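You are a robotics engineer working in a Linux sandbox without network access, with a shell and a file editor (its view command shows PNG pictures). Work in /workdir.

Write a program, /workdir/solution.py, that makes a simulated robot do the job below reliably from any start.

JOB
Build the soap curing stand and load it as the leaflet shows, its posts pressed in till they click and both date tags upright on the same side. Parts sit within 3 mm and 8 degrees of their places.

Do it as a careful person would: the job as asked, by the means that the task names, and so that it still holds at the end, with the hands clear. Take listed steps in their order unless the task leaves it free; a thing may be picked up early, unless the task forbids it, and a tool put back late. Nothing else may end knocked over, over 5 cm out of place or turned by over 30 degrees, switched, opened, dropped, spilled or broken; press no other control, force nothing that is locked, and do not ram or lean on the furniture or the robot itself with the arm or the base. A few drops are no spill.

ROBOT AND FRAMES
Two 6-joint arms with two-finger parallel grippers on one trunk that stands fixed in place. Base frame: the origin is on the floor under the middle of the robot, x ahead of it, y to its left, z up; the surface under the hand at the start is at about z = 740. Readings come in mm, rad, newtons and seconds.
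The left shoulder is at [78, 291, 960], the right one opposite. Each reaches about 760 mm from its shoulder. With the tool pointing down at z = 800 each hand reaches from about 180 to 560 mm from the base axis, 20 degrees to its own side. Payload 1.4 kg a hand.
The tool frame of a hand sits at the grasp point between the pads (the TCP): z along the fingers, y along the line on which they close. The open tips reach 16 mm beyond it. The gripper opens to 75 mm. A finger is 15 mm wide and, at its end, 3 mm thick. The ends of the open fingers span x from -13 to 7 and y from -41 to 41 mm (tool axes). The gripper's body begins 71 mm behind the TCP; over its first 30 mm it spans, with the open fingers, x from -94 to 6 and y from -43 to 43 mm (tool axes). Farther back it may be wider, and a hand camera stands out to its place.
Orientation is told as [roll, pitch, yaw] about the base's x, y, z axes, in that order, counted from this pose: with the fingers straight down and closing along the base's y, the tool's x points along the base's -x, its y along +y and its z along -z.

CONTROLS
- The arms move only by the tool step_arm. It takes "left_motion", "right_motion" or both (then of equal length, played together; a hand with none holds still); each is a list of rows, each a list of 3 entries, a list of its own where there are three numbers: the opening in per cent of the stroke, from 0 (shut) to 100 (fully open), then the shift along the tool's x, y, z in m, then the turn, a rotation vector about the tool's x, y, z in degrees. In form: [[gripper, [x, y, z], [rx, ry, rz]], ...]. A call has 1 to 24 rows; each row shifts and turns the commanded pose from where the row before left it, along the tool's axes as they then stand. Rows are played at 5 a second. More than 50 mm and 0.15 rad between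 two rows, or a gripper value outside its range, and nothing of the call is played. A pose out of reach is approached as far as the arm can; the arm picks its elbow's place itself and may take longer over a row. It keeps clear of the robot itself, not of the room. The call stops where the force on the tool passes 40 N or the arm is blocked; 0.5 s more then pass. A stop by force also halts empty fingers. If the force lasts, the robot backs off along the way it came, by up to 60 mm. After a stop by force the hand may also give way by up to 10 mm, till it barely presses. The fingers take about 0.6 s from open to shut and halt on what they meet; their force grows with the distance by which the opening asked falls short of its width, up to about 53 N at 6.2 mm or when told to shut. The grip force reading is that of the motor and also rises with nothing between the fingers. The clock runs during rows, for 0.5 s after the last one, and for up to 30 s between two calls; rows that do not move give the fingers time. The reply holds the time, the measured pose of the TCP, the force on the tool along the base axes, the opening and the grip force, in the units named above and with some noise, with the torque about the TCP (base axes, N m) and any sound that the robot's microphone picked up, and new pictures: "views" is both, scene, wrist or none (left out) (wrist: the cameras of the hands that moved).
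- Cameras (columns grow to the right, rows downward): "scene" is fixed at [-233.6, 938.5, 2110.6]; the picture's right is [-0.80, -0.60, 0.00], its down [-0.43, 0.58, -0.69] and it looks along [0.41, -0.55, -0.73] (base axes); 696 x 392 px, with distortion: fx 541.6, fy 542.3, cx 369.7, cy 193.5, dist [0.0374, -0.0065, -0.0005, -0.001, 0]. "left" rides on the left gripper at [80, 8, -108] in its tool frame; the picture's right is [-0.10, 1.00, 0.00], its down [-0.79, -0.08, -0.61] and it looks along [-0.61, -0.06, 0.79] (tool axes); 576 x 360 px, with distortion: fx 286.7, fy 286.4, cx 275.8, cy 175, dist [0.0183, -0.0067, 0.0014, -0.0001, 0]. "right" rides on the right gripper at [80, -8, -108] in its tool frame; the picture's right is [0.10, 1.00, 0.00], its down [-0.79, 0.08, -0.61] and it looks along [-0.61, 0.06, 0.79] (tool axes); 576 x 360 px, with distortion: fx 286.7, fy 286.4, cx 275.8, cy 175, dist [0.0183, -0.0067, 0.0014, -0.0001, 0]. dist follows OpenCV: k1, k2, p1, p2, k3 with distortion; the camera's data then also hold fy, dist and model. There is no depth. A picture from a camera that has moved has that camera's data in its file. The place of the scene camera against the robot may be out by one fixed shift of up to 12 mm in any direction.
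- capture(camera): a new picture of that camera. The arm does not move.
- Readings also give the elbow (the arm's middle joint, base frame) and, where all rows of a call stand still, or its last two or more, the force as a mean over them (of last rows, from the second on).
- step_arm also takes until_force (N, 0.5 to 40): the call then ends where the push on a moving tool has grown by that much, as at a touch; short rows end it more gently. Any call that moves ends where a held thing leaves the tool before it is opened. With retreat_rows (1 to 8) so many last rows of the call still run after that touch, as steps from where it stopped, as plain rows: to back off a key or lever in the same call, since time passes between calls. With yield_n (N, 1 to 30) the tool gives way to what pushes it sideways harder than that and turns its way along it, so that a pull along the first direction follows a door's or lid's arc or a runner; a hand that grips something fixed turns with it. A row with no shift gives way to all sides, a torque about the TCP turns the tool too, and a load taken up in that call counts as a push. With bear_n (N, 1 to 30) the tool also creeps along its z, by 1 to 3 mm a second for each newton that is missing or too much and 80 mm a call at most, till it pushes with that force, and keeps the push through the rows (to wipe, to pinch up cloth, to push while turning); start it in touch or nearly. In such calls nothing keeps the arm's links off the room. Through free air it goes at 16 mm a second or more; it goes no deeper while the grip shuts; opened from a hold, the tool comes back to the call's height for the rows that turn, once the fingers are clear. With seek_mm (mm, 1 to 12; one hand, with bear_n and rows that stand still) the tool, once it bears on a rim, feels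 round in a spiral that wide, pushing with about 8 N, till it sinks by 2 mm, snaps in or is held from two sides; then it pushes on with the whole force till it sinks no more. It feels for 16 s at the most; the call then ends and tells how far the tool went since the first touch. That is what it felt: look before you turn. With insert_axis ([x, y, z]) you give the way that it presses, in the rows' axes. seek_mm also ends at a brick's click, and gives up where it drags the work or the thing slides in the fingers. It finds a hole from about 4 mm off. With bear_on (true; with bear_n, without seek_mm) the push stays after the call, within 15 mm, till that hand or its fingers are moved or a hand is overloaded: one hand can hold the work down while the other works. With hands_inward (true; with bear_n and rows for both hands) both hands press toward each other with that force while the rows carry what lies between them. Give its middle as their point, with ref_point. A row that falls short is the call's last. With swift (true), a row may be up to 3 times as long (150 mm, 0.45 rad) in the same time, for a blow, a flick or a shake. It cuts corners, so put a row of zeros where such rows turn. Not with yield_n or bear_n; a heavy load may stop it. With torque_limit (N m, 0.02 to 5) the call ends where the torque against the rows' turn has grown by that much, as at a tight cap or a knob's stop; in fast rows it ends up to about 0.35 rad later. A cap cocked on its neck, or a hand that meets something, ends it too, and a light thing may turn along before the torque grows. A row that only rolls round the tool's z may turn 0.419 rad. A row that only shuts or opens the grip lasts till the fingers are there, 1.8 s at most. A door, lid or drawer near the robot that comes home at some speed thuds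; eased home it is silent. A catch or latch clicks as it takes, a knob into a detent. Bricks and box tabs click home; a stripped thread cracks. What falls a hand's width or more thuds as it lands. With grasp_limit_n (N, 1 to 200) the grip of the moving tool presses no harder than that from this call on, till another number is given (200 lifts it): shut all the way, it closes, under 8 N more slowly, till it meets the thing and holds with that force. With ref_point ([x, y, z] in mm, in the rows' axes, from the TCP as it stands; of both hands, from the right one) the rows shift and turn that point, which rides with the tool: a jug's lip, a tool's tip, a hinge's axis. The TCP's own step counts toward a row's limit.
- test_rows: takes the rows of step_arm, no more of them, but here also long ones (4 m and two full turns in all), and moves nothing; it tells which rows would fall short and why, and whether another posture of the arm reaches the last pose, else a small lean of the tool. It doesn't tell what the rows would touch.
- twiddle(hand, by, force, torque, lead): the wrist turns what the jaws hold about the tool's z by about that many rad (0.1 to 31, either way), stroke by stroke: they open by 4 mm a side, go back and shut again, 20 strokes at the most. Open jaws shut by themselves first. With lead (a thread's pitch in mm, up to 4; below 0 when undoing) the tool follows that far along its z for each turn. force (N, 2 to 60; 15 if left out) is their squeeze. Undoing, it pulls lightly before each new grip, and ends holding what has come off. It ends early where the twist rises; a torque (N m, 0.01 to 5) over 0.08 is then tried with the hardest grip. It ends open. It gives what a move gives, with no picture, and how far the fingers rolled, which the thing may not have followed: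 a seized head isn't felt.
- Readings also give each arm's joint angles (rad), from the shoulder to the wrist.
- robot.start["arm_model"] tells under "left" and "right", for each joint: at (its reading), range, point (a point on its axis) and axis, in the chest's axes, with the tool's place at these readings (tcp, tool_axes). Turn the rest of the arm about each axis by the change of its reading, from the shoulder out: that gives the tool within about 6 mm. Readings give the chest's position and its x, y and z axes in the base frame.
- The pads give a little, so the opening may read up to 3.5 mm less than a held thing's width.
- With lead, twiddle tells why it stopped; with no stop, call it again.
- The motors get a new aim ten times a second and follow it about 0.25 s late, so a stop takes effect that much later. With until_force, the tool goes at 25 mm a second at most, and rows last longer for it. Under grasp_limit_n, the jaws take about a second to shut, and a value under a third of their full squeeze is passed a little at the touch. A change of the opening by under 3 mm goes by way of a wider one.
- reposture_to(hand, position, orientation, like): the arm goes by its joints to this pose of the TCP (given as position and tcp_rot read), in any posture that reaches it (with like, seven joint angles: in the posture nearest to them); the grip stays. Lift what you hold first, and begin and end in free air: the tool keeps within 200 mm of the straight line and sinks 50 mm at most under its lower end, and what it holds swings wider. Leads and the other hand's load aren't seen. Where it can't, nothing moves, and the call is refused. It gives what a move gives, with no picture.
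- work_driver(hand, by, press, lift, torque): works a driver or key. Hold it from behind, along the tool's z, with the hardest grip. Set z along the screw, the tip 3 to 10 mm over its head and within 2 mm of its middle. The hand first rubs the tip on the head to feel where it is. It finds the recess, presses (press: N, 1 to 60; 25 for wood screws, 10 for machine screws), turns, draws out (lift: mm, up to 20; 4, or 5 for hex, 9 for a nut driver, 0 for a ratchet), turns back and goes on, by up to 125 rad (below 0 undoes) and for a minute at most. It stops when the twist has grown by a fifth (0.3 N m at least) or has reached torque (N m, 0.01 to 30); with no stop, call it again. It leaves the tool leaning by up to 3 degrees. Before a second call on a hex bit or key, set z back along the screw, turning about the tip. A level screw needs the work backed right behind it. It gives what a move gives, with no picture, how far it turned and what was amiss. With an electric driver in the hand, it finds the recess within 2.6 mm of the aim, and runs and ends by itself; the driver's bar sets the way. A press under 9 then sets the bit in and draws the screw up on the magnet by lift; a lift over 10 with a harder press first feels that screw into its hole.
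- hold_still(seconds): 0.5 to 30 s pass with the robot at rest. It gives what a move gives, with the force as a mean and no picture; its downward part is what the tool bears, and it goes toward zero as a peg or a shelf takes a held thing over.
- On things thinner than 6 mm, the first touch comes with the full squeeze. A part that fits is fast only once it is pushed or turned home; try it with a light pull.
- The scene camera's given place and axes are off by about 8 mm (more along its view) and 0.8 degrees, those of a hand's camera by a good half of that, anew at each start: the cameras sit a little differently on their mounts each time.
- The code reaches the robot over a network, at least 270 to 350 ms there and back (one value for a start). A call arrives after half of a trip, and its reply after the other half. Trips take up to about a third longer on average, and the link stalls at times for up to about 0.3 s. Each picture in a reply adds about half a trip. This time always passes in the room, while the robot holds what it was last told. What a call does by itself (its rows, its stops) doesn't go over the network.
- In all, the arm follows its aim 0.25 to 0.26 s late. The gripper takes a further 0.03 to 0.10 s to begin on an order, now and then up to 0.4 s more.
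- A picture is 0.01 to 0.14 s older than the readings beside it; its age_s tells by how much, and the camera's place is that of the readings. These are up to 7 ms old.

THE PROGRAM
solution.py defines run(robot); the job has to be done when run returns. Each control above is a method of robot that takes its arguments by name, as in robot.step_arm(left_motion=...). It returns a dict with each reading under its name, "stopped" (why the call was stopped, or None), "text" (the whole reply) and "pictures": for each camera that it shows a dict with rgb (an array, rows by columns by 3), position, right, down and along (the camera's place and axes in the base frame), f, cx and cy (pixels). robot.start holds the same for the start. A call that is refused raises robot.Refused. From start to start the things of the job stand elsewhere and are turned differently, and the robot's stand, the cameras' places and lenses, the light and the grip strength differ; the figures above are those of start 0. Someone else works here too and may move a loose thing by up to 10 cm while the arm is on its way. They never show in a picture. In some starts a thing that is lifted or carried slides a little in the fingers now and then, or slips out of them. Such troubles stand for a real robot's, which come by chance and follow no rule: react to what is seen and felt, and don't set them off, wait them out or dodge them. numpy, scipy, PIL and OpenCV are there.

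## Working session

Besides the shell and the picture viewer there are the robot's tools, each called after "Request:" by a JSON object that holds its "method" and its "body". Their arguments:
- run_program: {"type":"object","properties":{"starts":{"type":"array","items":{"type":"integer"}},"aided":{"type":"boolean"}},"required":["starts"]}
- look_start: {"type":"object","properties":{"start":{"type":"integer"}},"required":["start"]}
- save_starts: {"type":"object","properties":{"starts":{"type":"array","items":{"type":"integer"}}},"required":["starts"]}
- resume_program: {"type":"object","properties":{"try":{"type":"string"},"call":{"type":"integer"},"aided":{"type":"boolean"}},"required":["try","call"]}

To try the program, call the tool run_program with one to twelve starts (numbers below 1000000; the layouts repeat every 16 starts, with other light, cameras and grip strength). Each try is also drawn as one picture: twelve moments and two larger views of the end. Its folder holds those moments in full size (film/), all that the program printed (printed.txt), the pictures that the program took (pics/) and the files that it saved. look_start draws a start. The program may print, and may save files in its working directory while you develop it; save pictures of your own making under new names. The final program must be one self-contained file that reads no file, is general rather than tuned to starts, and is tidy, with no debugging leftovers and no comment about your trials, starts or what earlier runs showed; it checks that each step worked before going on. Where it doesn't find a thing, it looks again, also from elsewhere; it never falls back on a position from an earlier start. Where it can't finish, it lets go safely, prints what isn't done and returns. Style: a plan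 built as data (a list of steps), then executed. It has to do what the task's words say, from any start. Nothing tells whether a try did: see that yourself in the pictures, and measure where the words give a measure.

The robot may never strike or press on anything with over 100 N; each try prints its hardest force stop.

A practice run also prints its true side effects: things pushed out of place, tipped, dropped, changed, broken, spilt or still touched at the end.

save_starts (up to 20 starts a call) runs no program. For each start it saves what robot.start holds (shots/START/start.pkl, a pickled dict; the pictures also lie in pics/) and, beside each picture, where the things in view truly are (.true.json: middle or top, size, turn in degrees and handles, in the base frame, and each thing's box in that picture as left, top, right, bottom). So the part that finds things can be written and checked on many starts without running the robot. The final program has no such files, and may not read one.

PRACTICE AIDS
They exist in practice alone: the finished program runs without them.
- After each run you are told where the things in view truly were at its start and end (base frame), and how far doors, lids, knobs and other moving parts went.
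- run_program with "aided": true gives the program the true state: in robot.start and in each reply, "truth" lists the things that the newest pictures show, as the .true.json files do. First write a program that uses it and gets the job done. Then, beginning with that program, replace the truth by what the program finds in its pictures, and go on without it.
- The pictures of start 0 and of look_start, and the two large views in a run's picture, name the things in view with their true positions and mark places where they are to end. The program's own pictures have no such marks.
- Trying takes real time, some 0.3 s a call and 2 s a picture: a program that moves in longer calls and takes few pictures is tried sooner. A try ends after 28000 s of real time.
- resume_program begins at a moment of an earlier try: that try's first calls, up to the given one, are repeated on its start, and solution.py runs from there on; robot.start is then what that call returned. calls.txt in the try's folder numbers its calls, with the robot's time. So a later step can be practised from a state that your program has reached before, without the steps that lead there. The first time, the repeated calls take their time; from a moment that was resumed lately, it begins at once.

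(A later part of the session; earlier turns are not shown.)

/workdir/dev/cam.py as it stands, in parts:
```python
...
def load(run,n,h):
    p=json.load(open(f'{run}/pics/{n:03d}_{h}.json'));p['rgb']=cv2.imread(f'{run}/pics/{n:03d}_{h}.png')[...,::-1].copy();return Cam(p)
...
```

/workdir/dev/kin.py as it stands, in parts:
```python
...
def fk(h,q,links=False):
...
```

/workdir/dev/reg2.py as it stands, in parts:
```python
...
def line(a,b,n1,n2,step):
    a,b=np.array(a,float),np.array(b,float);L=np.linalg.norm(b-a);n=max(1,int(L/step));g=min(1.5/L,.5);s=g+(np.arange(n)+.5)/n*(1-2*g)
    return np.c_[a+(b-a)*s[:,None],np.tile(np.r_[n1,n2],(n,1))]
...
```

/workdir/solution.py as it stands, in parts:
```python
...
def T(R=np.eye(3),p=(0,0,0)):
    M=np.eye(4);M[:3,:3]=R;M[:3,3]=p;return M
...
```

View /workdir/v/a.png

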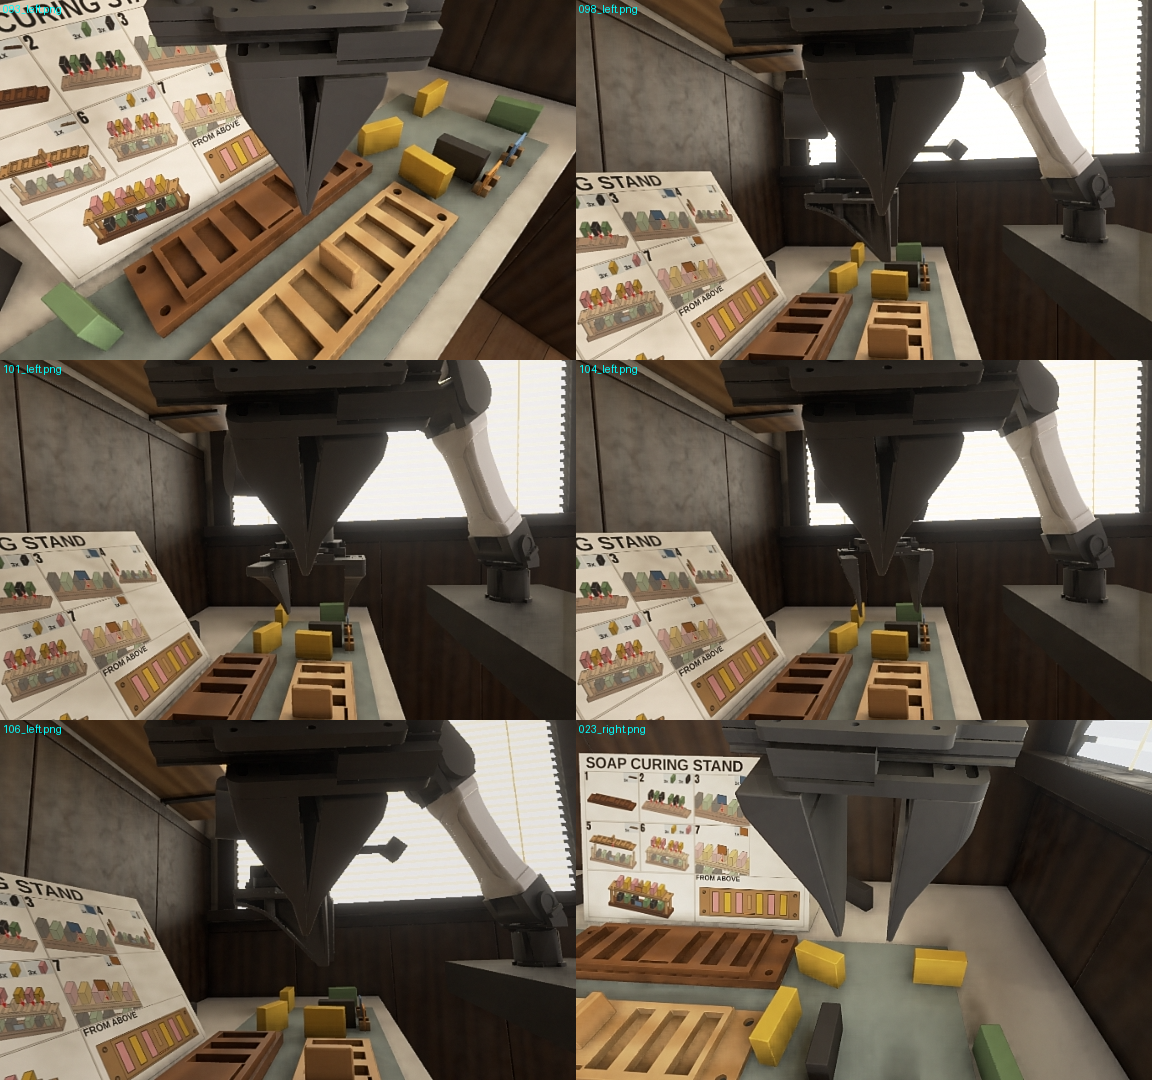

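```bash
mkdir -p /workdir/src && cd /workdir && cat > src/10_geometry.py <<'E'
"""Builds the soap curing stand and loads it as the leaflet shows.

Lengths are in mm and poses are 4 x 4 matrices in the robot's base frame. Everything is
found with the two hand cameras. The job itself is the list PLAN at the end of the file.
"""
import itertools
from collections import namedtuple

import cv2
import numpy as np
from scipy.optimize import least_squares


class Trouble(Exception):
    """Something did not work as it should."""


# ------------------------------------------------------------------------------ geometry

X, Y, Z = np.eye(3)
inverse = np.linalg.inv


def norm(vectors):
    return np.linalg.norm(vectors, axis=-1)


def unit(vectors):
    return vectors / (norm(vectors)[..., None] + 1e-12)


def shift(position):
    pose = np.eye(4)
    pose[:3, 3] = position
    return pose


def twist(step):
    """The pose of a step given as three shifts and a rotation vector in rad."""
    pose = shift(step[:3])
    pose[:3, :3] = cv2.Rodrigues(np.array(step[3:], float))[0]
    return pose


def turn(axis, degrees):
    return twist(np.r_[0, 0, 0, axis * np.radians(degrees)])


def difference(start, end):
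    """The step that leads from one pose to another, in the axes of the first."""
    step = inverse(start) @ end
    return np.r_[step[:3, 3], cv2.Rodrigues(step[:3, :3].copy())[0].ravel()]


def apart(first, second):
    """Distance and angle in degrees between two poses."""
    step = difference(first, second)
    return norm(step[:3]), np.degrees(norm(step[3:]))


def carry(pose, points):
    return points @ np.swapaxes(pose[..., :3, :3], -1, -2) + pose[..., None, :3, 3].squeeze()[
        ..., None, :] if pose.ndim > 2 else points @ pose[:3, :3].T + pose[:3, 3]


def heading(vector):
    return np.degrees(np.arctan2(vector[1], vector[0]))


def level(position, yaw):
    return shift(position) @ turn(Z, yaw)


def hand_pose(position, yaw=0, lean=0, roll=0):
    """Fingers down, turned by yaw; a positive lean points them away from the camera."""
    return level(position, yaw) @ turn(X, roll) @ turn(Y, 180 - lean)


def straight(start, end, pace):
    """Poses on the straight way to end, at most pace mm apart."""
    step = difference(start, end)
    count = int(max(norm(step[:3]) / pace, norm(step[3:]) * 300 / pace)) + 1
    return [start @ twist(step * (k + 1) / count) for k in range(count)]


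E
python - <<'E'
import re
s=open('/workdir/src/10_geometry.py').read()
a=s.index('def carry');b=s.index('def heading')
s=s[:a]+'''def carry(pose, points):
    """Points given in a frame, in the frame that its pose is given in."""
    return points @ pose[:3, :3].T + pose[:3, 3]


'''+s[b:]
open('/workdir/src/10_geometry.py','w').write(s)
E
cat > src/20_arm.py <<'E'
# ---------------------------------------------------------------------------------- arms

UPPER_ARM, FOREARM, FOREARM_BEND = 264.0, np.hypot(60, 245), np.arctan2(60, 245)
WRIST_LINK = 74.0
WRIST_TO_TCP = np.array([44.0, 0.0, 166.3])
JOINT_LOW = np.array([-2.58, -1.535, 0.035, -1.535, 0.035, -2.059])
JOINT_HIGH = np.array([3.01, 2.059, 3.05, 1.535, 3.106, 2.059])
STROKE = 75.0


def spin(axis, angle):
    """Rotation matrices about a coordinate axis (0, 1, 2) for an array of angles."""
    matrix = np.zeros(np.shape(angle) + (3, 3))
    first, second = (axis + 1) % 3, (axis + 2) % 3
    matrix[..., axis, axis] = 1
    matrix[..., first, first] = matrix[..., second, second] = np.cos(angle)
    matrix[..., second, first] = np.sin(angle)
    matrix[..., first, second] = -np.sin(angle)
    return matrix


class Chain:
    """The kinematics of one arm as drawn. All methods take arrays of joints or poses."""

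    def __init__(self, side):
        self.side = side
        self.shoulder = np.array([60.0, 300.0 * side, 960.0])
        self.flange = np.array([[1, 0, 0], [0, 0, -side], [0, side, 0]], float)

    def links(self, joints):
        """Elbow, end of the forearm and wrist."""
        azimuth = -self.side * joints[..., :1]
        pitch = np.cumsum(joints[..., 1:4], axis=-1) - [0, FOREARM_BEND, 0]
        lengths = np.array([UPPER_ARM, FOREARM, WRIST_LINK])
        out = 20 + np.cumsum(lengths * np.sin(pitch), axis=-1)
        up = np.cumsum(lengths * np.cos(pitch), axis=-1)
        return self.shoulder + np.stack([out * np.cos(azimuth), out * np.sin(azimuth), up], -1)

    def forward(self, joints):
        rotation = (spin(2, -self.side * joints[..., 0]) @ spin(1, joints[..., 1:4].sum(-1))
                    @ spin(0, -self.side * joints[..., 4]) @ spin(1, joints[..., 5]) @ self.flange)
        pose = np.zeros(joints.shape[:-1] + (4, 4))
        pose[..., :3, :3] = rotation
        pose[..., :3, 3] = self.links(joints)[..., 2, :] + rotation @ WRIST_TO_TCP
        pose[..., 3, 3] = 1
        return pose

    def solve(self, pose):
        """The joints for a pose, and by how many mm the arm could stretch farther."""
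        rotation = pose[..., :3, :3]
        wrist = pose[..., :3, 3] - rotation @ WRIST_TO_TCP - self.shoulder
        azimuth = np.arctan2(wrist[..., 1], wrist[..., 0])
        local = spin(2, -azimuth) @ rotation
        pitch = np.arctan2(local[..., 0, 2], local[..., 2, 2]) % (2 * np.pi)
        out = norm(wrist[..., :2]) - 20 - WRIST_LINK * np.sin(pitch)
        up = wrist[..., 2] - WRIST_LINK * np.cos(pitch)
        span = np.hypot(out, up)
        bend = np.arccos(np.clip((span ** 2 - UPPER_ARM ** 2 - FOREARM ** 2)
                                 / (2 * UPPER_ARM * FOREARM), -1, 1))
        upper = np.arctan2(out, up) - np.arctan2(FOREARM * np.sin(bend),
                                                 UPPER_ARM + FOREARM * np.cos(bend))
        elbow = bend + FOREARM_BEND
        local = spin(1, -pitch) @ local
        swing = np.arctan2(local[..., 2, 2], -self.side * local[..., 1, 2])
        local = spin(0, self.side * swing) @ local @ self.flange.T
        joints = np.stack([-self.side * azimuth, upper, elbow, pitch - upper - elbow, swing,
                           np.arctan2(local[..., 0, 2], local[..., 0, 0])], -1)
        return joints, UPPER_ARM + FOREARM - span


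def sag(joints):
    """How far the arm's own weight bends its joints, against a middling posture."""
    pitch = np.cumsum(joints[..., 1:4], axis=-1) - [0, FOREARM_BEND, 0]
    lever = np.sin(pitch)
    hand = (1.0 + 0.8 * np.sin(joints[..., 4])) * lever[..., 2]
    bent = np.zeros_like(joints)
    bent[..., 1] = 0.03 * (8.7 * lever[..., 0] + 5.2 * lever[..., 1] + hand - 10)
    bent[..., 2] = 0.2 * (5.2 * lever[..., 1] + hand - 5.5)
    bent[..., 3] = 0.35 * (hand - 0.7)
    return np.radians(bent)


class Arm:
    """One arm. Poses are true ones: the errors of its readings are taken out here.

    error holds the offsets of the six joints, the shift of the shoulder and the step by
    which the camera sits off its mount.
    """

    def __init__(self, robot, name, side):
        self.robot, self.name, self.side = robot, name, side
        self.chain = Chain(side)
        self.error = np.zeros(15)
        self.note(robot.start)
        self.mount = inverse(self.read) @ camera_pose(robot.start["pictures"][name])
        self.opening = self.width
        self.squeeze = None

    def note(self, reply):
        roll, pitch, yaw = np.degrees(reply[self.name + "_tcp_rot"])
        self.read = (shift(reply[self.name + "_position"]) @ turn(Z, yaw) @ turn(Y, pitch)
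                     @ turn(X, roll) @ turn(Y, 180))
        self.joints = self.chain.solve(self.read)[0]
        self.width = reply[self.name + "_gripper_width"]
        self.force = np.array(reply[self.name + "_contact_force"])

    def true(self, joints, error=None):
        error = self.error if error is None else error
        return shift(error[6:9]) @ self.chain.forward(joints + error[:6] + sag(joints))

    @property
    def pose(self):
        return self.true(self.joints)

    @property
    def eye(self):
        """The camera's pose in the tool frame."""
        return self.mount @ twist(self.error[9:])

    def solve(self, pose):
        """The joint readings for true poses, and the room left (below 0: out of reach)."""
        joints, stretch = self.chain.solve(shift(-self.error[6:9]) @ pose)
        joints = joints - self.error[:6]
        joints = joints - sag(joints)
        limits = np.minimum(joints - JOINT_LOW, JOINT_HIGH - joints).min(-1)
        elbow = np.maximum(joints[..., 2] - FOREARM_BEND, 0)
        stretch = np.minimum(stretch, (UPPER_ARM + FOREARM) * (1 - np.cos(elbow / 2)))
        return joints, np.minimum(stretch - 4, 150 * (limits - 0.04))

    def play(self, way, **options):
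        """Moves through a list of joint readings. Returns the last reply."""
        grip = float(np.clip(100 * self.opening / STROKE, 0, 100))
        rows, last = [], self.read
        for joints in way:
            aim = self.read if joints is None else self.chain.forward(joints)
            for pose in straight(last, aim, 43):
                step = difference(last, pose)
                rows.append([grip, (step[:3] / 1000).tolist(), np.degrees(step[3:]).tolist()])
                last = pose
        for first in range(0, len(rows), 24):
            reply = self.robot.step_arm(**{self.name + "_motion": rows[first:first + 24]}, **options)
            self.note(reply)
            if reply["stopped"]:
                break
        return reply

    def slide(self, pose, pace=20, **options):
        """Moves in a straight line."""
        joints, room = self.solve(np.array(straight(self.pose, pose, pace)))
        if room[-1] < -3:
            raise Trouble("out of reach")
        return self.play(joints, **options)

    def grip(self, opening, squeeze=None):
        self.opening = opening
        return self.play([None], **({} if squeeze is None else {"grasp_limit_n": squeeze}))


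E
cat > src/30_picture.py <<'E'
def camera_pose(shot):
    left, _, right = np.linalg.svd(np.array([shot["right"], shot["down"], shot["along"]]).T)
    pose = shift(shot["position"])
    pose[:3, :3] = left @ right
    return pose


E
cat > dev/a4.py <<'E'
import sys,pickle,glob;sys.path.insert(0,'dev')
exec(''.join(open(f).read() for f in sorted(glob.glob('src/*.py'))))
import kin
np.set_printoptions(precision=2,suppress=True,linewidth=170)
C=pickle.load(open('v/cal.pkl','rb'));out={}
for (s,h),D in C.items():
    class R: start=pickle.load(open(f'runs/005_start{s}/log.pkl','rb'))[0]
    a=Arm(R,h,1 if h=='left' else -1)
    q=np.array([.3,.8,1.2,.4,1.1,-1.5]);assert np.allclose(a.chain.forward(q),kin.fk(h,q)) and np.allclose(a.chain.solve(kin.fk(h,q))[0],q)
    Q=a.chain.solve(np.array([d['T0'] for d in D])@inverse(a.mount))[0]
    W=[np.linalg.cholesky(inverse(inverse(d['e'][3])*.5**2+np.diag([.3**2]*3+[np.radians(.12)**2]*3))).T for d in D]
    sd=np.r_[np.radians([.3,.3,.4,4,4,4]),30,30,30,5,5,5,np.radians([.5]*3)]
    def res(x):
        P=a.true(Q,x)@a.mount@twist(x[9:])
        return np.r_[np.ravel([w@difference(d['T'],p) for w,d,p in zip(W,D,P)]),x/sd]
    r=least_squares(res,np.zeros(15),x_scale=sd,loss='soft_l1',f_scale=2);out[s,h]=r.x;a.error=r.x
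    print(s,h,np.sqrt((r.fun[:-15]**2).mean()).round(2),np.degrees(r.x[:6]),r.x[6:12],np.degrees(r.x[12:]))
    for p in [(400,300*a.side,900),(300,300*a.side,1000),(400,200*a.side,800)]:
        q=a.chain.solve(hand_pose(p))[0];print('     ',a.true(q)[:3,3]-p,end='')
    print()
pickle.dump(out,open('v/err.pkl','wb'))
E
python dev/a4.py; python - <<'E'
import pickle
st,log=pickle.load(open('/workdir/runs/005_start7/log.pkl','rb'))
for t in st['truth']: print({k:v for k,v in t.items() if k not in('box',)})
print([t for l in log for t in l[3].get('truth',[]) if 'post' in t['name']][:4])
E
```

```text
0 left 1.19 [-0.03  0.33 -0.3   1.2  -0.29  2.06] [ 2.48  2.84 -0.71  3.14 -0.61 -5.43] [ 0.06 -0.   -0.13]
      [ 0.2   0.62 -0.26]      [0.07 0.56 0.61]      [ 0.79  1.06 -0.27]
0 right 2.11 [ 0.07  0.24 -0.13 -0.32 -0.12  2.21] [-3.11 -3.22 -0.04 -4.23 -1.43 -2.65] [-0.92 -0.46 -0.17]
      [ 0.15 -0.77 -0.88]      [ 0.09 -0.89 -0.19]      [ 0.44  0.19 -0.76]
7 left 2.06 [-0.04  0.28 -0.38 -5.48  1.07 -1.09] [-26.39   0.37   3.23  -3.54   0.77   2.83] [-0.29  0.35  0.4 ]
      [-0.06  4.57  0.44]      [-0.37  4.5   1.26]      [ 0.83 -2.39  0.34]
7 right 1.65 [ 0.38  0.18 -0.53 -0.23  2.34 -2.63] [-4.91  4.39 -2.89 -0.34  2.9   5.1 ] [ 0.11 -0.26 -0.25]
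      [ 0.21 -2.15 -1.63]      [-0.48 -2.81 -1.01]      [ 2.32 -0.34 -2.18]
11 left 1.25 [-0.25  0.12 -0.16  0.28 -0.63  0.01] [-1.09  2.13 -0.92  0.01  0.88 -2.56] [ 0.07 -0.09 -0.07]
      [-0.04  1.78 -0.5 ]      [-0.37  1.34 -0.02]      [ 0.76  1.35 -0.28]
11 right 1.51 [-0.16  0.19 -0.13  1.74  0.    2.03] [ 5.31 -0.08 -2.21  1.98  2.02  3.86] [-0.6   0.15  0.1 ]
      [ 0.03  0.56 -1.09]      [-0.14  0.83 -0.5 ]      [ 1.17 -0.6  -1.06]
14 left 1.4 [ 0.12  0.14  0.07  2.03  1.34 -1.22] [ 7.21 -1.36 -1.78  2.65 -4.52  4.46] [ 0.22  0.06 -0.  ]
      [-0.25  2.79 -0.73]      [-0.26  2.99 -0.25]      [ 1.3   4.41 -0.84]
14 right 1.4 [-0.25  0.2   0.27  0.98 -0.86 -1.22] [ 4.71 -0.41  0.15  2.42 -1.48 -6.83] [-0.4  -0.34 -0.35]
      [ 0.49 -0.33 -0.85]      [ 0.87  0.11 -0.27]      [ 0.61 -1.43 -0.43]
{'name': 'curing stand base', 'centre': [486.0, -122.0, 761.0], 'size': [356.0, 100.0, 30.0], 'yaw': -90.0, 'tilt': 0, 'foot_top_z': [746.0, 776.0]}
{'name': 'upper deck', 'centre': [346.0, -122.0, 775.0], 'size': [356.0, 100.0, 58.0], 'yaw': -90.0, 'tilt': 0, 'foot_top_z': [746.0, 804.0]}
{'name': 'fresh charcoal soap', 'centre': [519.0, -590.0, 765.0], 'size': [22.0, 70.0, 50.0], 'yaw': 53.0, 'tilt': 0, 'foot_top_z': [740.0, 790.0]}
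{'name': 'fresh clay soap', 'centre': [419.0, 292.0, 771.0], 'size': [22.0, 70.0, 50.0], 'yaw': 170.0, 'tilt': 0, 'foot_top_z': [746.0, 796.0]}
{'name': 'fresh charcoal soap', 'centre': [386.0, -357.0, 771.0], 'size': [22.0, 70.0, 50.0], 'yaw': -90.0, 'tilt': 0, 'foot_top_z': [746.0, 796.0]}
{'name': 'fresh clay soap', 'centre': [345.0, 399.0, 765.0], 'size': [22.0, 70.0, 50.0], 'yaw': -153.0, 'tilt': 0, 'foot_top_z': [740.0, 790.0]}
{'name': 'fresh charcoal soap', 'centre': [500.0, 220.0, 771.0], 'size': [22.0, 70.0, 50.0], 'yaw': -72.0, 'tilt': 0, 'foot_top_z': [746.0, 796.0]}
{'name': 'fresh clay soap', 'centre': [488.0, -340.0, 771.0], 'size': [22.0, 70.0, 50.0], 'yaw': -67.0, 'tilt': 0, 'foot_top_z': [746.0, 796.0]}
{'name': 'fresh rose soap', 'centre': [497.0, 289.0, 771.0], 'size': [22.0, 70.0, 50.0], 'yaw': 70.0, 'tilt': 0, 'foot_top_z': [746.0, 796.0]}
{'name': 'fresh honey soap', 'centre': [564.0, -410.0, 769.0], 'size': [22.0, 70.0, 50.0], 'yaw': 67.0, 'tilt': 7, 'foot_top_z': [740.0, 798.0]}
{'name': 'fresh rose soap', 'centre': [624.0, 253.0, 765.0], 'size': [22.0, 70.0, 50.0], 'yaw': -62.0, 'tilt': 0, 'foot_top_z': [740.0, 790.0]}
{'name': 'fresh honey soap', 'centre': [473.0, -469.0, 771.0], 'size': [22.0, 70.0, 50.0], 'yaw': -59.0, 'tilt': 0, 'foot_top_z': [746.0, 796.0]}
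{'name': 'fresh rose soap', 'centre': [565.0, 146.0, 765.0], 'size': [22.0, 70.0, 50.0], 'yaw': 3.0, 'tilt': 0, 'foot_top_z': [740.0, 790.0]}
{'name': 'fresh honey soap', 'centre': [318.0, -544.0, 771.0], 'size': [22.0, 70.0, 50.0], 'yaw': 94.0, 'tilt': 0, 'foot_top_z': [746.0, 796.0]}
{'name': 'blue date tag', 'centre': [298.0, -472.0, 766.0], 'size': [40.0, 3.0, 40.0], 'yaw': -90.0, 'tilt': 0, 'foot_top_z': [746.0, 786.0]}
{'name': 'orange date tag', 'centre': [298.0, -382.0, 766.0], 'size': [40.0, 3.0, 40.0], 'yaw': -90.0, 'tilt': 0, 'foot_top_z': [746.0, 786.0]}
[]
```

```bash
cd /workdir && cat > dev/spy.py <<'E'


import pickle, time, os, traceback
np.set_printoptions(precision=2, suppress=True, linewidth=200)
LOG = open("log.txt", "w") if os.path.basename(os.path.dirname(os.getcwd())) == "runs" else None


def say(*a):
    print(*a, file=LOG, flush=True)


class Spy:
    def __init__(s, robot):
        s.r = robot; s.start = robot.start; s.Refused = robot.Refused; s.log = []; s.n = 0; s.t0 = time.time(); s.truth = {}

    def __getattr__(s, name):
        def call(**k):
            r = getattr(s.r, name)(**k); s.log.append((name, k, r)); s.n += 1
            if name != "capture":
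                h = "left" if "left_motion" in k else "right"
                extra = [l for l in r["text"].split("\n") if not any(l.startswith(p) for p in ("left_", "right_", "time_s", "chest", "truth", "stopped: None"))]
                say("   #%d t%.0f/%.0f %s n%d" % (s.n, r["time_s"], time.time() - s.t0, h[0], len(k.get(h + "_motion", []))), {a: b for a, b in k.items() if "motion" not in a} or "",
                    r[h + "_position"], "F", r[h + "_contact_force"], "w", r[h + "_gripper_width"], r[h + "_finger_force"], r["stopped"] or "", " ".join(extra)[:300])
            return r
        return call

    def save(s):
        pickle.dump((s.start, s.log), open("log.pkl", "wb"))
E
cat > dev/e4.py <<'E'

def run(robot):
    R=Spy(robot);E=pickle.load(open('/workdir/v/err.pkl','rb'));s=int(os.getcwd().split('start')[-1])
    A={h:Arm(R,h,k) for h,k in (('left',1),('right',-1))}
    for h in A: A[h].error=E[s,h]
    def via(a,M):
        q0=a.joints;q1=a.solve(M)[0];n=int(abs(q1-q0).max()/.07)+1
        a.play([q0+(q1-q0)*(k+1)/n for k in range(n)])
    def up(M,z=940):
        M=M.copy();M[2,3]=z;return M
    def settle(a,M):
        for k in range(4):
            a.slide(M,5);d=difference(M,a.pose);say('  settle',M[:3,:3]@d[:3],np.degrees(d[3:]))
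            if norm(d[:3])<.5 and norm(d[3:])<.005: break
    def look(a,tag): say('LOOK',tag,R.n+1);R.capture(camera=a.name)
    def pick(a,M,op,sq,tag):
        say('PICK',tag);a.opening=op;via(a,up(M));settle(a,shift(55*Z)@M);look(a,'pre');settle(a,M);look(a,'open');a.grip(0,sq);a.play([None]*2);look(a,'shut');say('  moved',difference(M,a.pose)[:3])
        a.slide(shift(30*Z)@a.pose,5);a.slide(up(M));look(a,'held')
    def hover(a,M,h):
        via(a,up(M));a.slide(shift((h+10)*Z)@M);settle(a,shift(h*Z)@M);look(a,'hover')
    def where(a,M): d=difference(M,a.pose);say('  at',M[:3,:3]@d[:3],np.degrees(d[3:]))
    def down(a): return (a.read[:3,:3].T@(a.read[:3,:3]@a.pose[:3,:3].T@-Z)).tolist()
    def leave(a,op):
        a.grip(op);a.slide(shift(40*Z)@a.pose,8);look(a,'left');a.slide(up(a.pose))
    l,r=A['left'],A['right'];bx,by=486,-122
    try:
        l.opening=0;via(l,hand_pose((280,430,1000)))
        pick(r,hand_pose((386,-357,783),0,15),50,15,'charcoal')
        M=hand_pose((bx,by-78.6,746+18.5+37),0,15);hover(r,M,20)
        for z in (14,8,3,0,-3,-6):
            r.slide(shift(z*Z)@M,3);where(r,M)
        leave(r,32)
        pick(r,hand_pose((488,-340,783),23,15),50,15,'clay')
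        M=hand_pose((bx,by-36.05,746+18.5+37),0,15);hover(r,shift([1,2.5,0])@M,20)
        r.slide(shift([1,2.5,-2])@M,3,until_force=4);where(r,M);look(r,'touch')
        r.play([None],bear_n=8,seek_mm=5,insert_axis=down(r));where(r,M);look(r,'sought')
        leave(r,32)
        say('TAG');r.opening=0;via(r,hand_pose((360,-420,940),-90,0));r.slide(hand_pose((370,-440,850),-115,0,0));look(r,'back');r.slide(hand_pose((360,-420,940),-90,0))
        pick(r,hand_pose((298,-472,785),0,25),60,15,'blue')
        M=hand_pose((bx-36.1,by,746+20+39),0,25);hover(r,M,18)
        r.slide(shift(-2*Z)@M,3,until_force=3);where(r,M);look(r,'touch')
        r.play([None],bear_n=6,seek_mm=4,insert_axis=down(r));where(r,M);look(r,'sought')
        leave(r,46)
        via(r,hand_pose((280,-430,1000)))
        for a,py,hx,hy,lean in ((l,385,34,162.1,25),(l,333,-34,162.1,15),(r,229,34,-162.1,30),(r,281,-34,-162.1,30)):
            if a is r and py==229: l.opening=0;via(l,hand_pose((230,520,1000),40))
            P=np.array([bx-188,by+py,836.]);H=np.array([bx+hx,by+hy,746+18-13+88.])
            M=hand_pose(P,heading(P-a.chain.shoulder)*.3,lean);pick(a,M,40,40,'post')
            M=hand_pose(H,heading(H-a.chain.shoulder),lean);hover(a,M,20)
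            a.slide(shift(-2*Z)@M,3,until_force=5);where(a,M);look(a,'touch')
            if py in (385,229):
                a.play([None],bear_n=20,seek_mm=5,insert_axis=down(a));where(a,M)
            else:
                for f in (6,10,15,20):
                    a.play([None]*5,bear_n=f,insert_axis=down(a)) if 0 else a.slide(shift(-4*Z)@a.pose,2);where(a,M)
            look(a,'pressed');leave(a,35)
        pick(r,hand_pose((bx-140,by,795),0,20),30,50,'deck')
        M=hand_pose((bx,by,795+99),0,20);via(r,up(hand_pose((bx-140,by,795),0,20),950));via(r,up(M,950));settle(r,shift(25*Z)@M);look(r,'hover')
        r.slide(shift(-6*Z)@M,3,until_force=6);where(r,M);look(r,'touch')
        r.play([None],bear_n=10,seek_mm=5,insert_axis=down(r));where(r,M)
        r.grip(25);r.slide(shift(40*Z)@r.pose,8);look(r,'left');r.opening=0;r.slide(hand_pose((350,-122,950),0,20));look(r,'end')
    except Exception: say(traceback.format_exc())
    finally: R.save()
E
cat src/*.py dev/spy.py dev/e4.py > solution.py
```

```text
(no output)
```

Request:
{"method": "run_program", "body": {"starts": [7], "aided": true}}

```text
start 7: the program ran to its end; ended at 487 s after 269 calls; force stops 0; side effects: none; picture: runs/006_start7/film.png
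truly, at the start (base frame, mm): curing stand base middle [486.0, -122.0, 761.0], turned -90.0 degrees; upper deck middle [346.0, -122.0, 775.0], turned -90.0 degrees; fresh charcoal soap middle [519.0, -590.0, 765.0], turned 53.0 degrees; fresh clay soap middle [419.0, 292.0, 771.0], turned 170.0 degrees; fresh charcoal soap middle [386.0, -357.0, 771.0], turned -90.0 degrees; fresh clay soap middle [345.0, 399.0, 765.0], turned -153.0 degrees; fresh charcoal soap middle [500.0, 220.0, 771.0], turned -72.0 degrees; fresh clay soap middle [488.0, -340.0, 771.0], turned -67.0 degrees; fresh rose soap middle [497.0, 289.0, 771.0], turned 70.0 degrees; fresh honey soap middle [564.0, -410.0, 769.0], turned 67.0 degrees; fresh rose soap middle [624.0, 253.0, 765.0], turned -62.0 degrees; fresh honey soap middle [473.0, -469.0, 771.0], turned -59.0 degrees; fresh rose soap middle [565.0, 146.0, 765.0], turned 3.0 degrees; fresh honey soap middle [318.0, -544.0, 771.0], turned 94.0 degrees; blue date tag middle [298.0, -472.0, 766.0], turned -90.0 degrees; orange date tag middle [298.0, -382.0, 766.0], turned -90.0 degrees
truly, at the end (base frame, mm): curing stand base middle [487.0, -122.0, 761.0], turned -90.0 degrees; upper deck middle [486.0, -121.0, 875.0], turned -90.0 degrees; fresh charcoal soap middle [519.0, -590.0, 765.0], turned 53.0 degrees; fresh clay soap middle [419.0, 292.0, 771.0], turned 170.0 degrees; fresh charcoal soap middle [488.0, -199.0, 789.0], turned -90.0 degrees; fresh clay soap middle [345.0, 399.0, 765.0], turned -153.0 degrees; fresh charcoal soap middle [500.0, 220.0, 771.0], turned -72.0 degrees; fresh clay soap middle [487.0, -158.0, 789.0], turned -88.0 degrees; fresh rose soap middle [497.0, 289.0, 771.0], turned 70.0 degrees;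 fresh honey soap middle [565.0, -410.0, 769.0], turned 67.0 degrees; fresh rose soap middle [624.0, 253.0, 765.0], turned -62.0 degrees; fresh honey soap middle [473.0, -469.0, 771.0], turned -59.0 degrees; fresh rose soap middle [565.0, 146.0, 765.0], turned 3.0 degrees; fresh honey soap middle [318.0, -544.0, 771.0], turned 94.0 degrees; blue date tag middle [451.0, -121.0, 784.0], turned -89.0 degrees; orange date tag middle [298.0, -382.0, 766.0], turned -90.0 degrees
```

```bash
cd /workdir; grep -v LOOK runs/006_start7/log.txt | cut -c1-230 | head -95
```

```text
   #1 t3/4 l n13  [285.1, 415.8, 1000.5] F [-2.9, -1.4, -1.3] w 0.4 41.3  left joints allow a turn about the tool's z of: [1.745, -2.618]
PICK charcoal
   #2 t6/7 r n8  [387.4, -354.6, 941.9] F [1.2, 0.1, 1.3] w 50.1 0.1  right joints allow a turn about the tool's z of: [2.269, -1.92]
   #3 t11/14 r n21  [386.8, -353.1, 838.9] F [-1.6, 1.7, 1.7] w 50.1 0.0  right joints allow a turn about the tool's z of: [2.269, -1.92]
  settle [ 0.34  0.75 -0.03] [-0.14  0.2  -0.05]
   #4 t12/15 r n1  [386.1, -353.8, 838.7] F [0.1, -0.1, 0.7] w 50.1 0.0  right joints allow a turn about the tool's z of: [2.269, -1.92]
  settle [-0.37  0.03 -0.24] [-0.17  0.32  0.07]
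   #5 t13/17 r n1  [386.1, -353.9, 837.8] F [-0.1, 0.3, 0.1] w 50.1 0.0  right joints allow a turn about the tool's z of: [2.269, -1.92]
  settle [-0.36 -0.07 -1.1 ] [-0.04 -0.08  0.06]
   #6 t14/18 r n1  [386.7, -354.1, 838.4] F [-0.5, -0.5, -1.4] w 50.1 0.0  right joints allow a turn about the tool's z of: [2.269, -1.92]
  settle [ 0.21 -0.26 -0.5 ] [-0.04 -0.19  0.06]
   #8 t17/23 r n11  [385.4, -353.0, 785.3] F [-1.6, 0.1, 1.1] w 50.1 0.1  right joints allow a turn about the tool's z of: [2.269, -1.92]
  settle [0.2  0.61 1.47] [-0.01 -0.41 -0.17]
   #9 t18/25 r n1  [386.2, -353.7, 783.6] F [-2.7, 0.2, 1.3] w 50.1 0.1  right joints allow a turn about the tool's z of: [2.269, -1.92]
  settle [ 1.02 -0.1  -0.25] [ 0.11 -0.03  0.17]
   #10 t19/27 r n1  [385.6, -353.8, 783.9] F [-0.7, -0.3, 0.5] w 50.1 0.1  right joints allow a turn about the tool's z of: [2.269, -1.92]
  settle [ 0.41 -0.22  0.  ] [-0.11  0.19  0.23]
   #11 t20/28 r n1  [384.9, -353.3, 783.5] F [1.9, -0.6, -0.3] w 50.1 0.0  right joints allow a turn about the tool's z of: [2.269, -1.92]
  settle [-0.25  0.29 -0.38] [-0.04  0.31  0.06]
   #13 t24/35 r n1 {'grasp_limit_n': 15} [384.6, -353.2, 783.7] F [2.7, -0.5, -0.2] w 22.0 9.4  right joints allow a turn about the tool's z of: [2.269, -1.92]
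   #14 t25/38 r n2  [384.5, -353.2, 783.7] F [2.5, -0.3, 0.2] w 22.0 10.1  right joints allow a turn about the tool's z of: [2.269, -1.92]
  moved [ 0.66  0.39 -0.04]
   #16 t27/46 r n7  [384.7, -352.5, 812.0] F [0.3, -0.7, -2.1] w 22.0 9.7  right joints allow a turn about the tool's z of: [2.269, -1.92]
   #17 t30/49 r n7  [387.4, -355.2, 940.4] F [0.3, 0.0, -2.6] w 22.0 9.5  right joints allow a turn about the tool's z of: [2.269, -1.92]
   #19 t33/58 r n9  [486.0, -198.7, 945.4] F [-4.8, -1.8, -2.4] w 22.0 9.9  right joints allow a turn about the tool's z of: [1.745, -2.269]
   #20 t35/61 r n6  [485.4, -200.9, 834.4] F [0.1, 0.0, 0.6] w 22.0 9.8  right joints allow a turn about the tool's z of: [1.745, -2.443]
   #21 t36/63 r n3  [485.4, -201.3, 823.0] F [1.3, 1.5, -0.6] w 22.0 9.8  right joints allow a turn about the tool's z of: [1.745, -2.443]
  settle [-0.43 -1.24 -0.38] [0.14 0.13 0.06]
   #22 t37/65 r n1  [485.0, -200.5, 822.2] F [-3.2, -1.0, 0.0] w 22.0 9.6  right joints allow a turn about the tool's z of: [1.745, -2.443]
  settle [-0.81 -0.43 -1.19] [0.19 0.3  0.06]
   #23 t38/67 r n1  [486.3, -199.8, 821.4] F [2.7, 0.3, -1.0] w 22.0 9.6  right joints allow a turn about the tool's z of: [1.745, -2.443]
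  settle [ 0.47  0.28 -1.98] [-0.04 -0.27 -0.06]
   #24 t39/68 r n1  [486.9, -199.7, 824.6] F [-1.4, -1.1, -1.4] w 22.0 9.6  right joints allow a turn about the tool's z of: [1.745, -2.443]
  settle [1.03 0.38 1.24] [ 0.08 -0.38 -0.06]
   #26 t41/73 r n3  [485.5, -200.5, 819.9] F [-0.8, 0.1, 0.0] w 22.0 9.6  right joints allow a turn about the tool's z of: [1.745, -2.443]
  at [-0.31 -0.43 16.49] [-0.08 -0.    0.28]
   #27 t42/77 r n3  [485.1, -199.8, 810.9] F [1.3, 0.0, -0.7] w 22.0 9.6  right joints allow a turn about the tool's z of: [1.745, -2.443]
  at [-0.59  0.31  7.51] [-0.01  0.16  0.17]
   #28 t44/80 r n2  [485.6, -200.0, 805.2] F [3.9, 0.6, -1.4] w 22.0 9.8  right joints allow a turn about the tool's z of: [1.745, -2.269]
  at [-0.03  0.12  1.83] [0.08 0.11 0.06]
   #29 t45/82 r n1  [485.1, -200.2, 803.2] F [2.0, 0.7, -1.0] w 22.0 9.6  right joints allow a turn about the tool's z of: [1.745, -2.269]
  at [-0.49 -0.07 -0.15] [ 0.06 -0.01 -0.05]
   #30 t46/84 r n1  [485.4, -200.2, 801.4] F [-0.8, -0.5, 1.0] w 22.0 9.5  right joints allow a turn about the tool's z of: [1.745, -2.269]
  at [-0.18 -0.07 -1.97] [-0.03  0.04  0.06]
   #31 t47/88 r n2  [485.5, -200.8, 800.4] F [-3.2, 0.1, 7.1] w 22.0 9.4  right joints allow a turn about the tool's z of: [1.745, -2.269]
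  at [-0.07 -0.68 -2.98] [-0.04  0.16  0.06]
   #32 t48/89 r n1  [487.2, -200.1, 797.5] F [-3.1, -0.7, 1.2] w 31.9 0.1  right joints allow a turn about the tool's z of: [1.745, -2.269]
   #33 t50/92 r n5  [488.0, -199.6, 834.3] F [0.8, 0.1, -2.2] w 31.9 0.0  right joints allow a turn about the tool's z of: [1.745, -2.269]
   #35 t52/96 r n6  [488.9, -200.0, 942.3] F [0.3, -0.8, -2.0] w 31.9 0.0  right joints allow a turn about the tool's z of: [1.745, -2.269]
PICK clay
   #36 t55/100 r n10  [488.8, -338.1, 942.6] F [5.6, -1.0, 0.6] w 49.9 0.0  right joints allow a turn about the tool's z of: [2.618, -1.571]
   #37 t60/106 r n21  [488.8, -338.0, 843.1] F [0.3, 0.7, 0.9] w 49.9 0.1  right joints allow a turn about the tool's z of: [2.618, -1.571]
  settle [0.52 0.09 3.23] [ 0.07 -0.18  0.01]
   #38 t61/107 r n1  [488.6, -338.4, 839.7] F [-1.1, 0.4, 0.3] w 49.9 0.0  right joints allow a turn about the tool's z of: [2.618, -1.571]
  settle [ 0.36 -0.32 -0.16] [ 0.07 -0.07  0.01]
   #39 t62/109 r n1  [488.5, -338.5, 839.6] F [-0.5, -0.1, 1.2] w 49.9 0.2  right joints allow a turn about the tool's z of: [2.618, -1.571]
  settle [ 0.26 -0.42 -0.26] [ 0.07 -0.07  0.01]
   #40 t63/110 r n1  [488.7, -337.2, 838.9] F [2.0, -0.3, 0.8] w 49.9 0.1  right joints allow a turn about the tool's z of: [2.618, -1.571]
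  settle [ 0.5   0.89 -1.02] [-0.35  0.14 -0.21]
   #42 t67/114 r n11  [487.3, -337.5, 785.4] F [0.1, -0.7, 1.8] w 49.9 0.0  right joints allow a turn about the tool's z of: [2.618, -1.571]
  settle [-0.22  0.51  0.63] [ 0.01 -0.13 -0.33]
   #43 t68/116 r n1  [487.3, -338.6, 784.7] F [0.1, -0.5, 0.3] w 49.9 0.0  right joints allow a turn about the tool's z of: [2.618, -1.571]
  settle [-0.23 -0.61 -0.07] [ 0.06 -0.24 -0.17]
   #44 t69/117 r n1  [488.7, -337.5, 784.6] F [-2.9, 0.6, -0.1] w 49.9 0.0  right joints allow a turn about the tool's z of: [2.618, -1.571]
  settle [ 1.15  0.51 -0.23] [-0.1   0.19  0.17]
   #45 t70/118 r n1  [485.7, -338.3, 782.6] F [1.8, 0.2, -0.8] w 49.9 0.2  right joints allow a turn about the tool's z of: [2.618, -1.571]
  settle [-1.78 -0.33 -2.22] [-0.28  0.46  0.17]
   #47 t73/122 r n1 {'grasp_limit_n': 15} [486.5, -338.1, 783.8] F [0.2, -0.8, 0.2] w 21.9 10.1  right joints allow a turn about the tool's z of: [2.618, -1.571]
   #48 t74/128 r n2  [486.5, -338.1, 783.8] F [-0.1, 0.4, 1.1] w 21.9 10.7  right joints allow a turn about the tool's z of: [2.618, -1.571]
  moved [1.18 0.29 0.69]
   #50 t77/135 r n7  [486.3, -339.1, 812.1] F [3.2, 0.1, -2.3] w 21.9 10.7  right joints allow a turn about the tool's z of: [2.618, -1.571]
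   #51 t79/139 r n7  [489.3, -338.0, 940.5] F [-2.1, 0.2, -2.8] w 21.9 10.7  right joints allow a turn about the tool's z of: [2.618, -1.571]
   #53 t83/150 r n12  [486.3, -154.8, 945.5] F [-4.4, -3.1, -2.6] w 21.9 10.8  right joints allow a turn about the tool's z of: [1.745, -2.443]
   #54 t85/153 r n6  [488.1, -156.5, 835.8] F [0.0, 0.3, 0.7] w 21.9 10.9  right joints allow a turn about the tool's z of: [1.745, -2.443]
   #55 t86/157 r n3  [486.8, -154.7, 821.6] F [-4.1, -1.0, 0.1] w 21.9 10.6  right joints allow a turn about the tool's z of: [1.745, -2.443]
  settle [ 0.05  0.86 -1.97] [0.15 0.29 0.19]
   #56 t87/160 r n1  [485.5, -156.1, 821.9] F [4.7, 1.8, 0.4] w 21.9 10.3  right joints allow a turn about the tool's z of: [1.745, -2.443]
  settle [-1.24 -0.55 -1.63] [0.12 0.12 0.24]
   #57 t88/163 r n1  [487.5, -154.9, 823.7] F [-3.0, -1.2, -2.1] w 21.9 10.8  right joints allow a turn about the tool's z of: [1.745, -2.443]
  settle [0.7  0.65 0.15] [ 0.03 -0.17  0.3 ]
   #58 t89/165 r n1  [487.0, -155.8, 823.5] F [2.2, 1.8, -1.4] w 21.9 10.3  right joints allow a turn about the tool's z of: [1.745, -2.443]
  settle [ 0.23 -0.26 -0.05] [-0.05 -0.04 -0.04]
   #60 t92/174 r n8 {'until_force': 4} [486.2, -156.9, 803.5] F [-0.1, 0.0, 0.4] w 21.9 10.6  right joints allow a turn about the tool's z of: [1.745, -2.443]
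  at [0.65 1.21 0.03] [ 0.2  -0.05 -0.15]
   #62 t110/237 r n1 {'bear_n': 8, 'seek_mm': 5, 'insert_axis': [0.2595759599272842, 0.003989564199347645, 0.9657144528303014]} [484.5, -156.0, 796.3] F [-1.5, -1.8, 8.2] w 22.0 10.4  right joints allow a turn about the tool's z o
  at [-0.96  2.17 -6.81] [ 0.08 -3.36 -0.5 ]
   #64 t112/243 r n1  [477.9, -156.3, 791.8] F [-0.1, -0.8, 0.9] w 32.0 0.1  right joints allow a turn about the tool's z of: [1.745, -2.443]
   #65 t114/246 r n5  [473.0, -157.2, 827.2] F [-1.1, 0.2, -1.5] w 31.9 0.0  right joints allow a turn about the tool's z of: [1.745, -2.443]
   #67 t116/250 r n6  [474.0, -157.5, 943.2] F [0.5, 0.3, -1.1] w 31.9 0.1  right joints allow a turn about the tool's z of: [1.745, -2.443]
TAG
   #68 t119/254 r n12  [366.1, -417.3, 941.1] F [-0.5, 1.1, -0.3] w 1.1 0.2  right joints allow a turn about the tool's z of: [0.873, -3.316]
   #69 t122/257 r n7  [373.1, -437.5, 855.2] F [-1.1, 0.1, 0.5] w 1.1 0.1  right joints allow a turn about the tool's z of: [0.524, -3.665]
   #71 t124/261 r n7  [366.6, -418.5, 941.4] F [-2.0, 0.4, -0.5] w 1.1 0.0  right joints allow a turn about the tool's z of: [0.873, -3.316]
PICK blue
   #72 t130/267 r n24  [303.9, -465.3, 940.1] F [3.3, -1.5, 0.9] w 60.3 0.0  right joints allow a turn about the tool's z of: [2.793, -1.571]
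```

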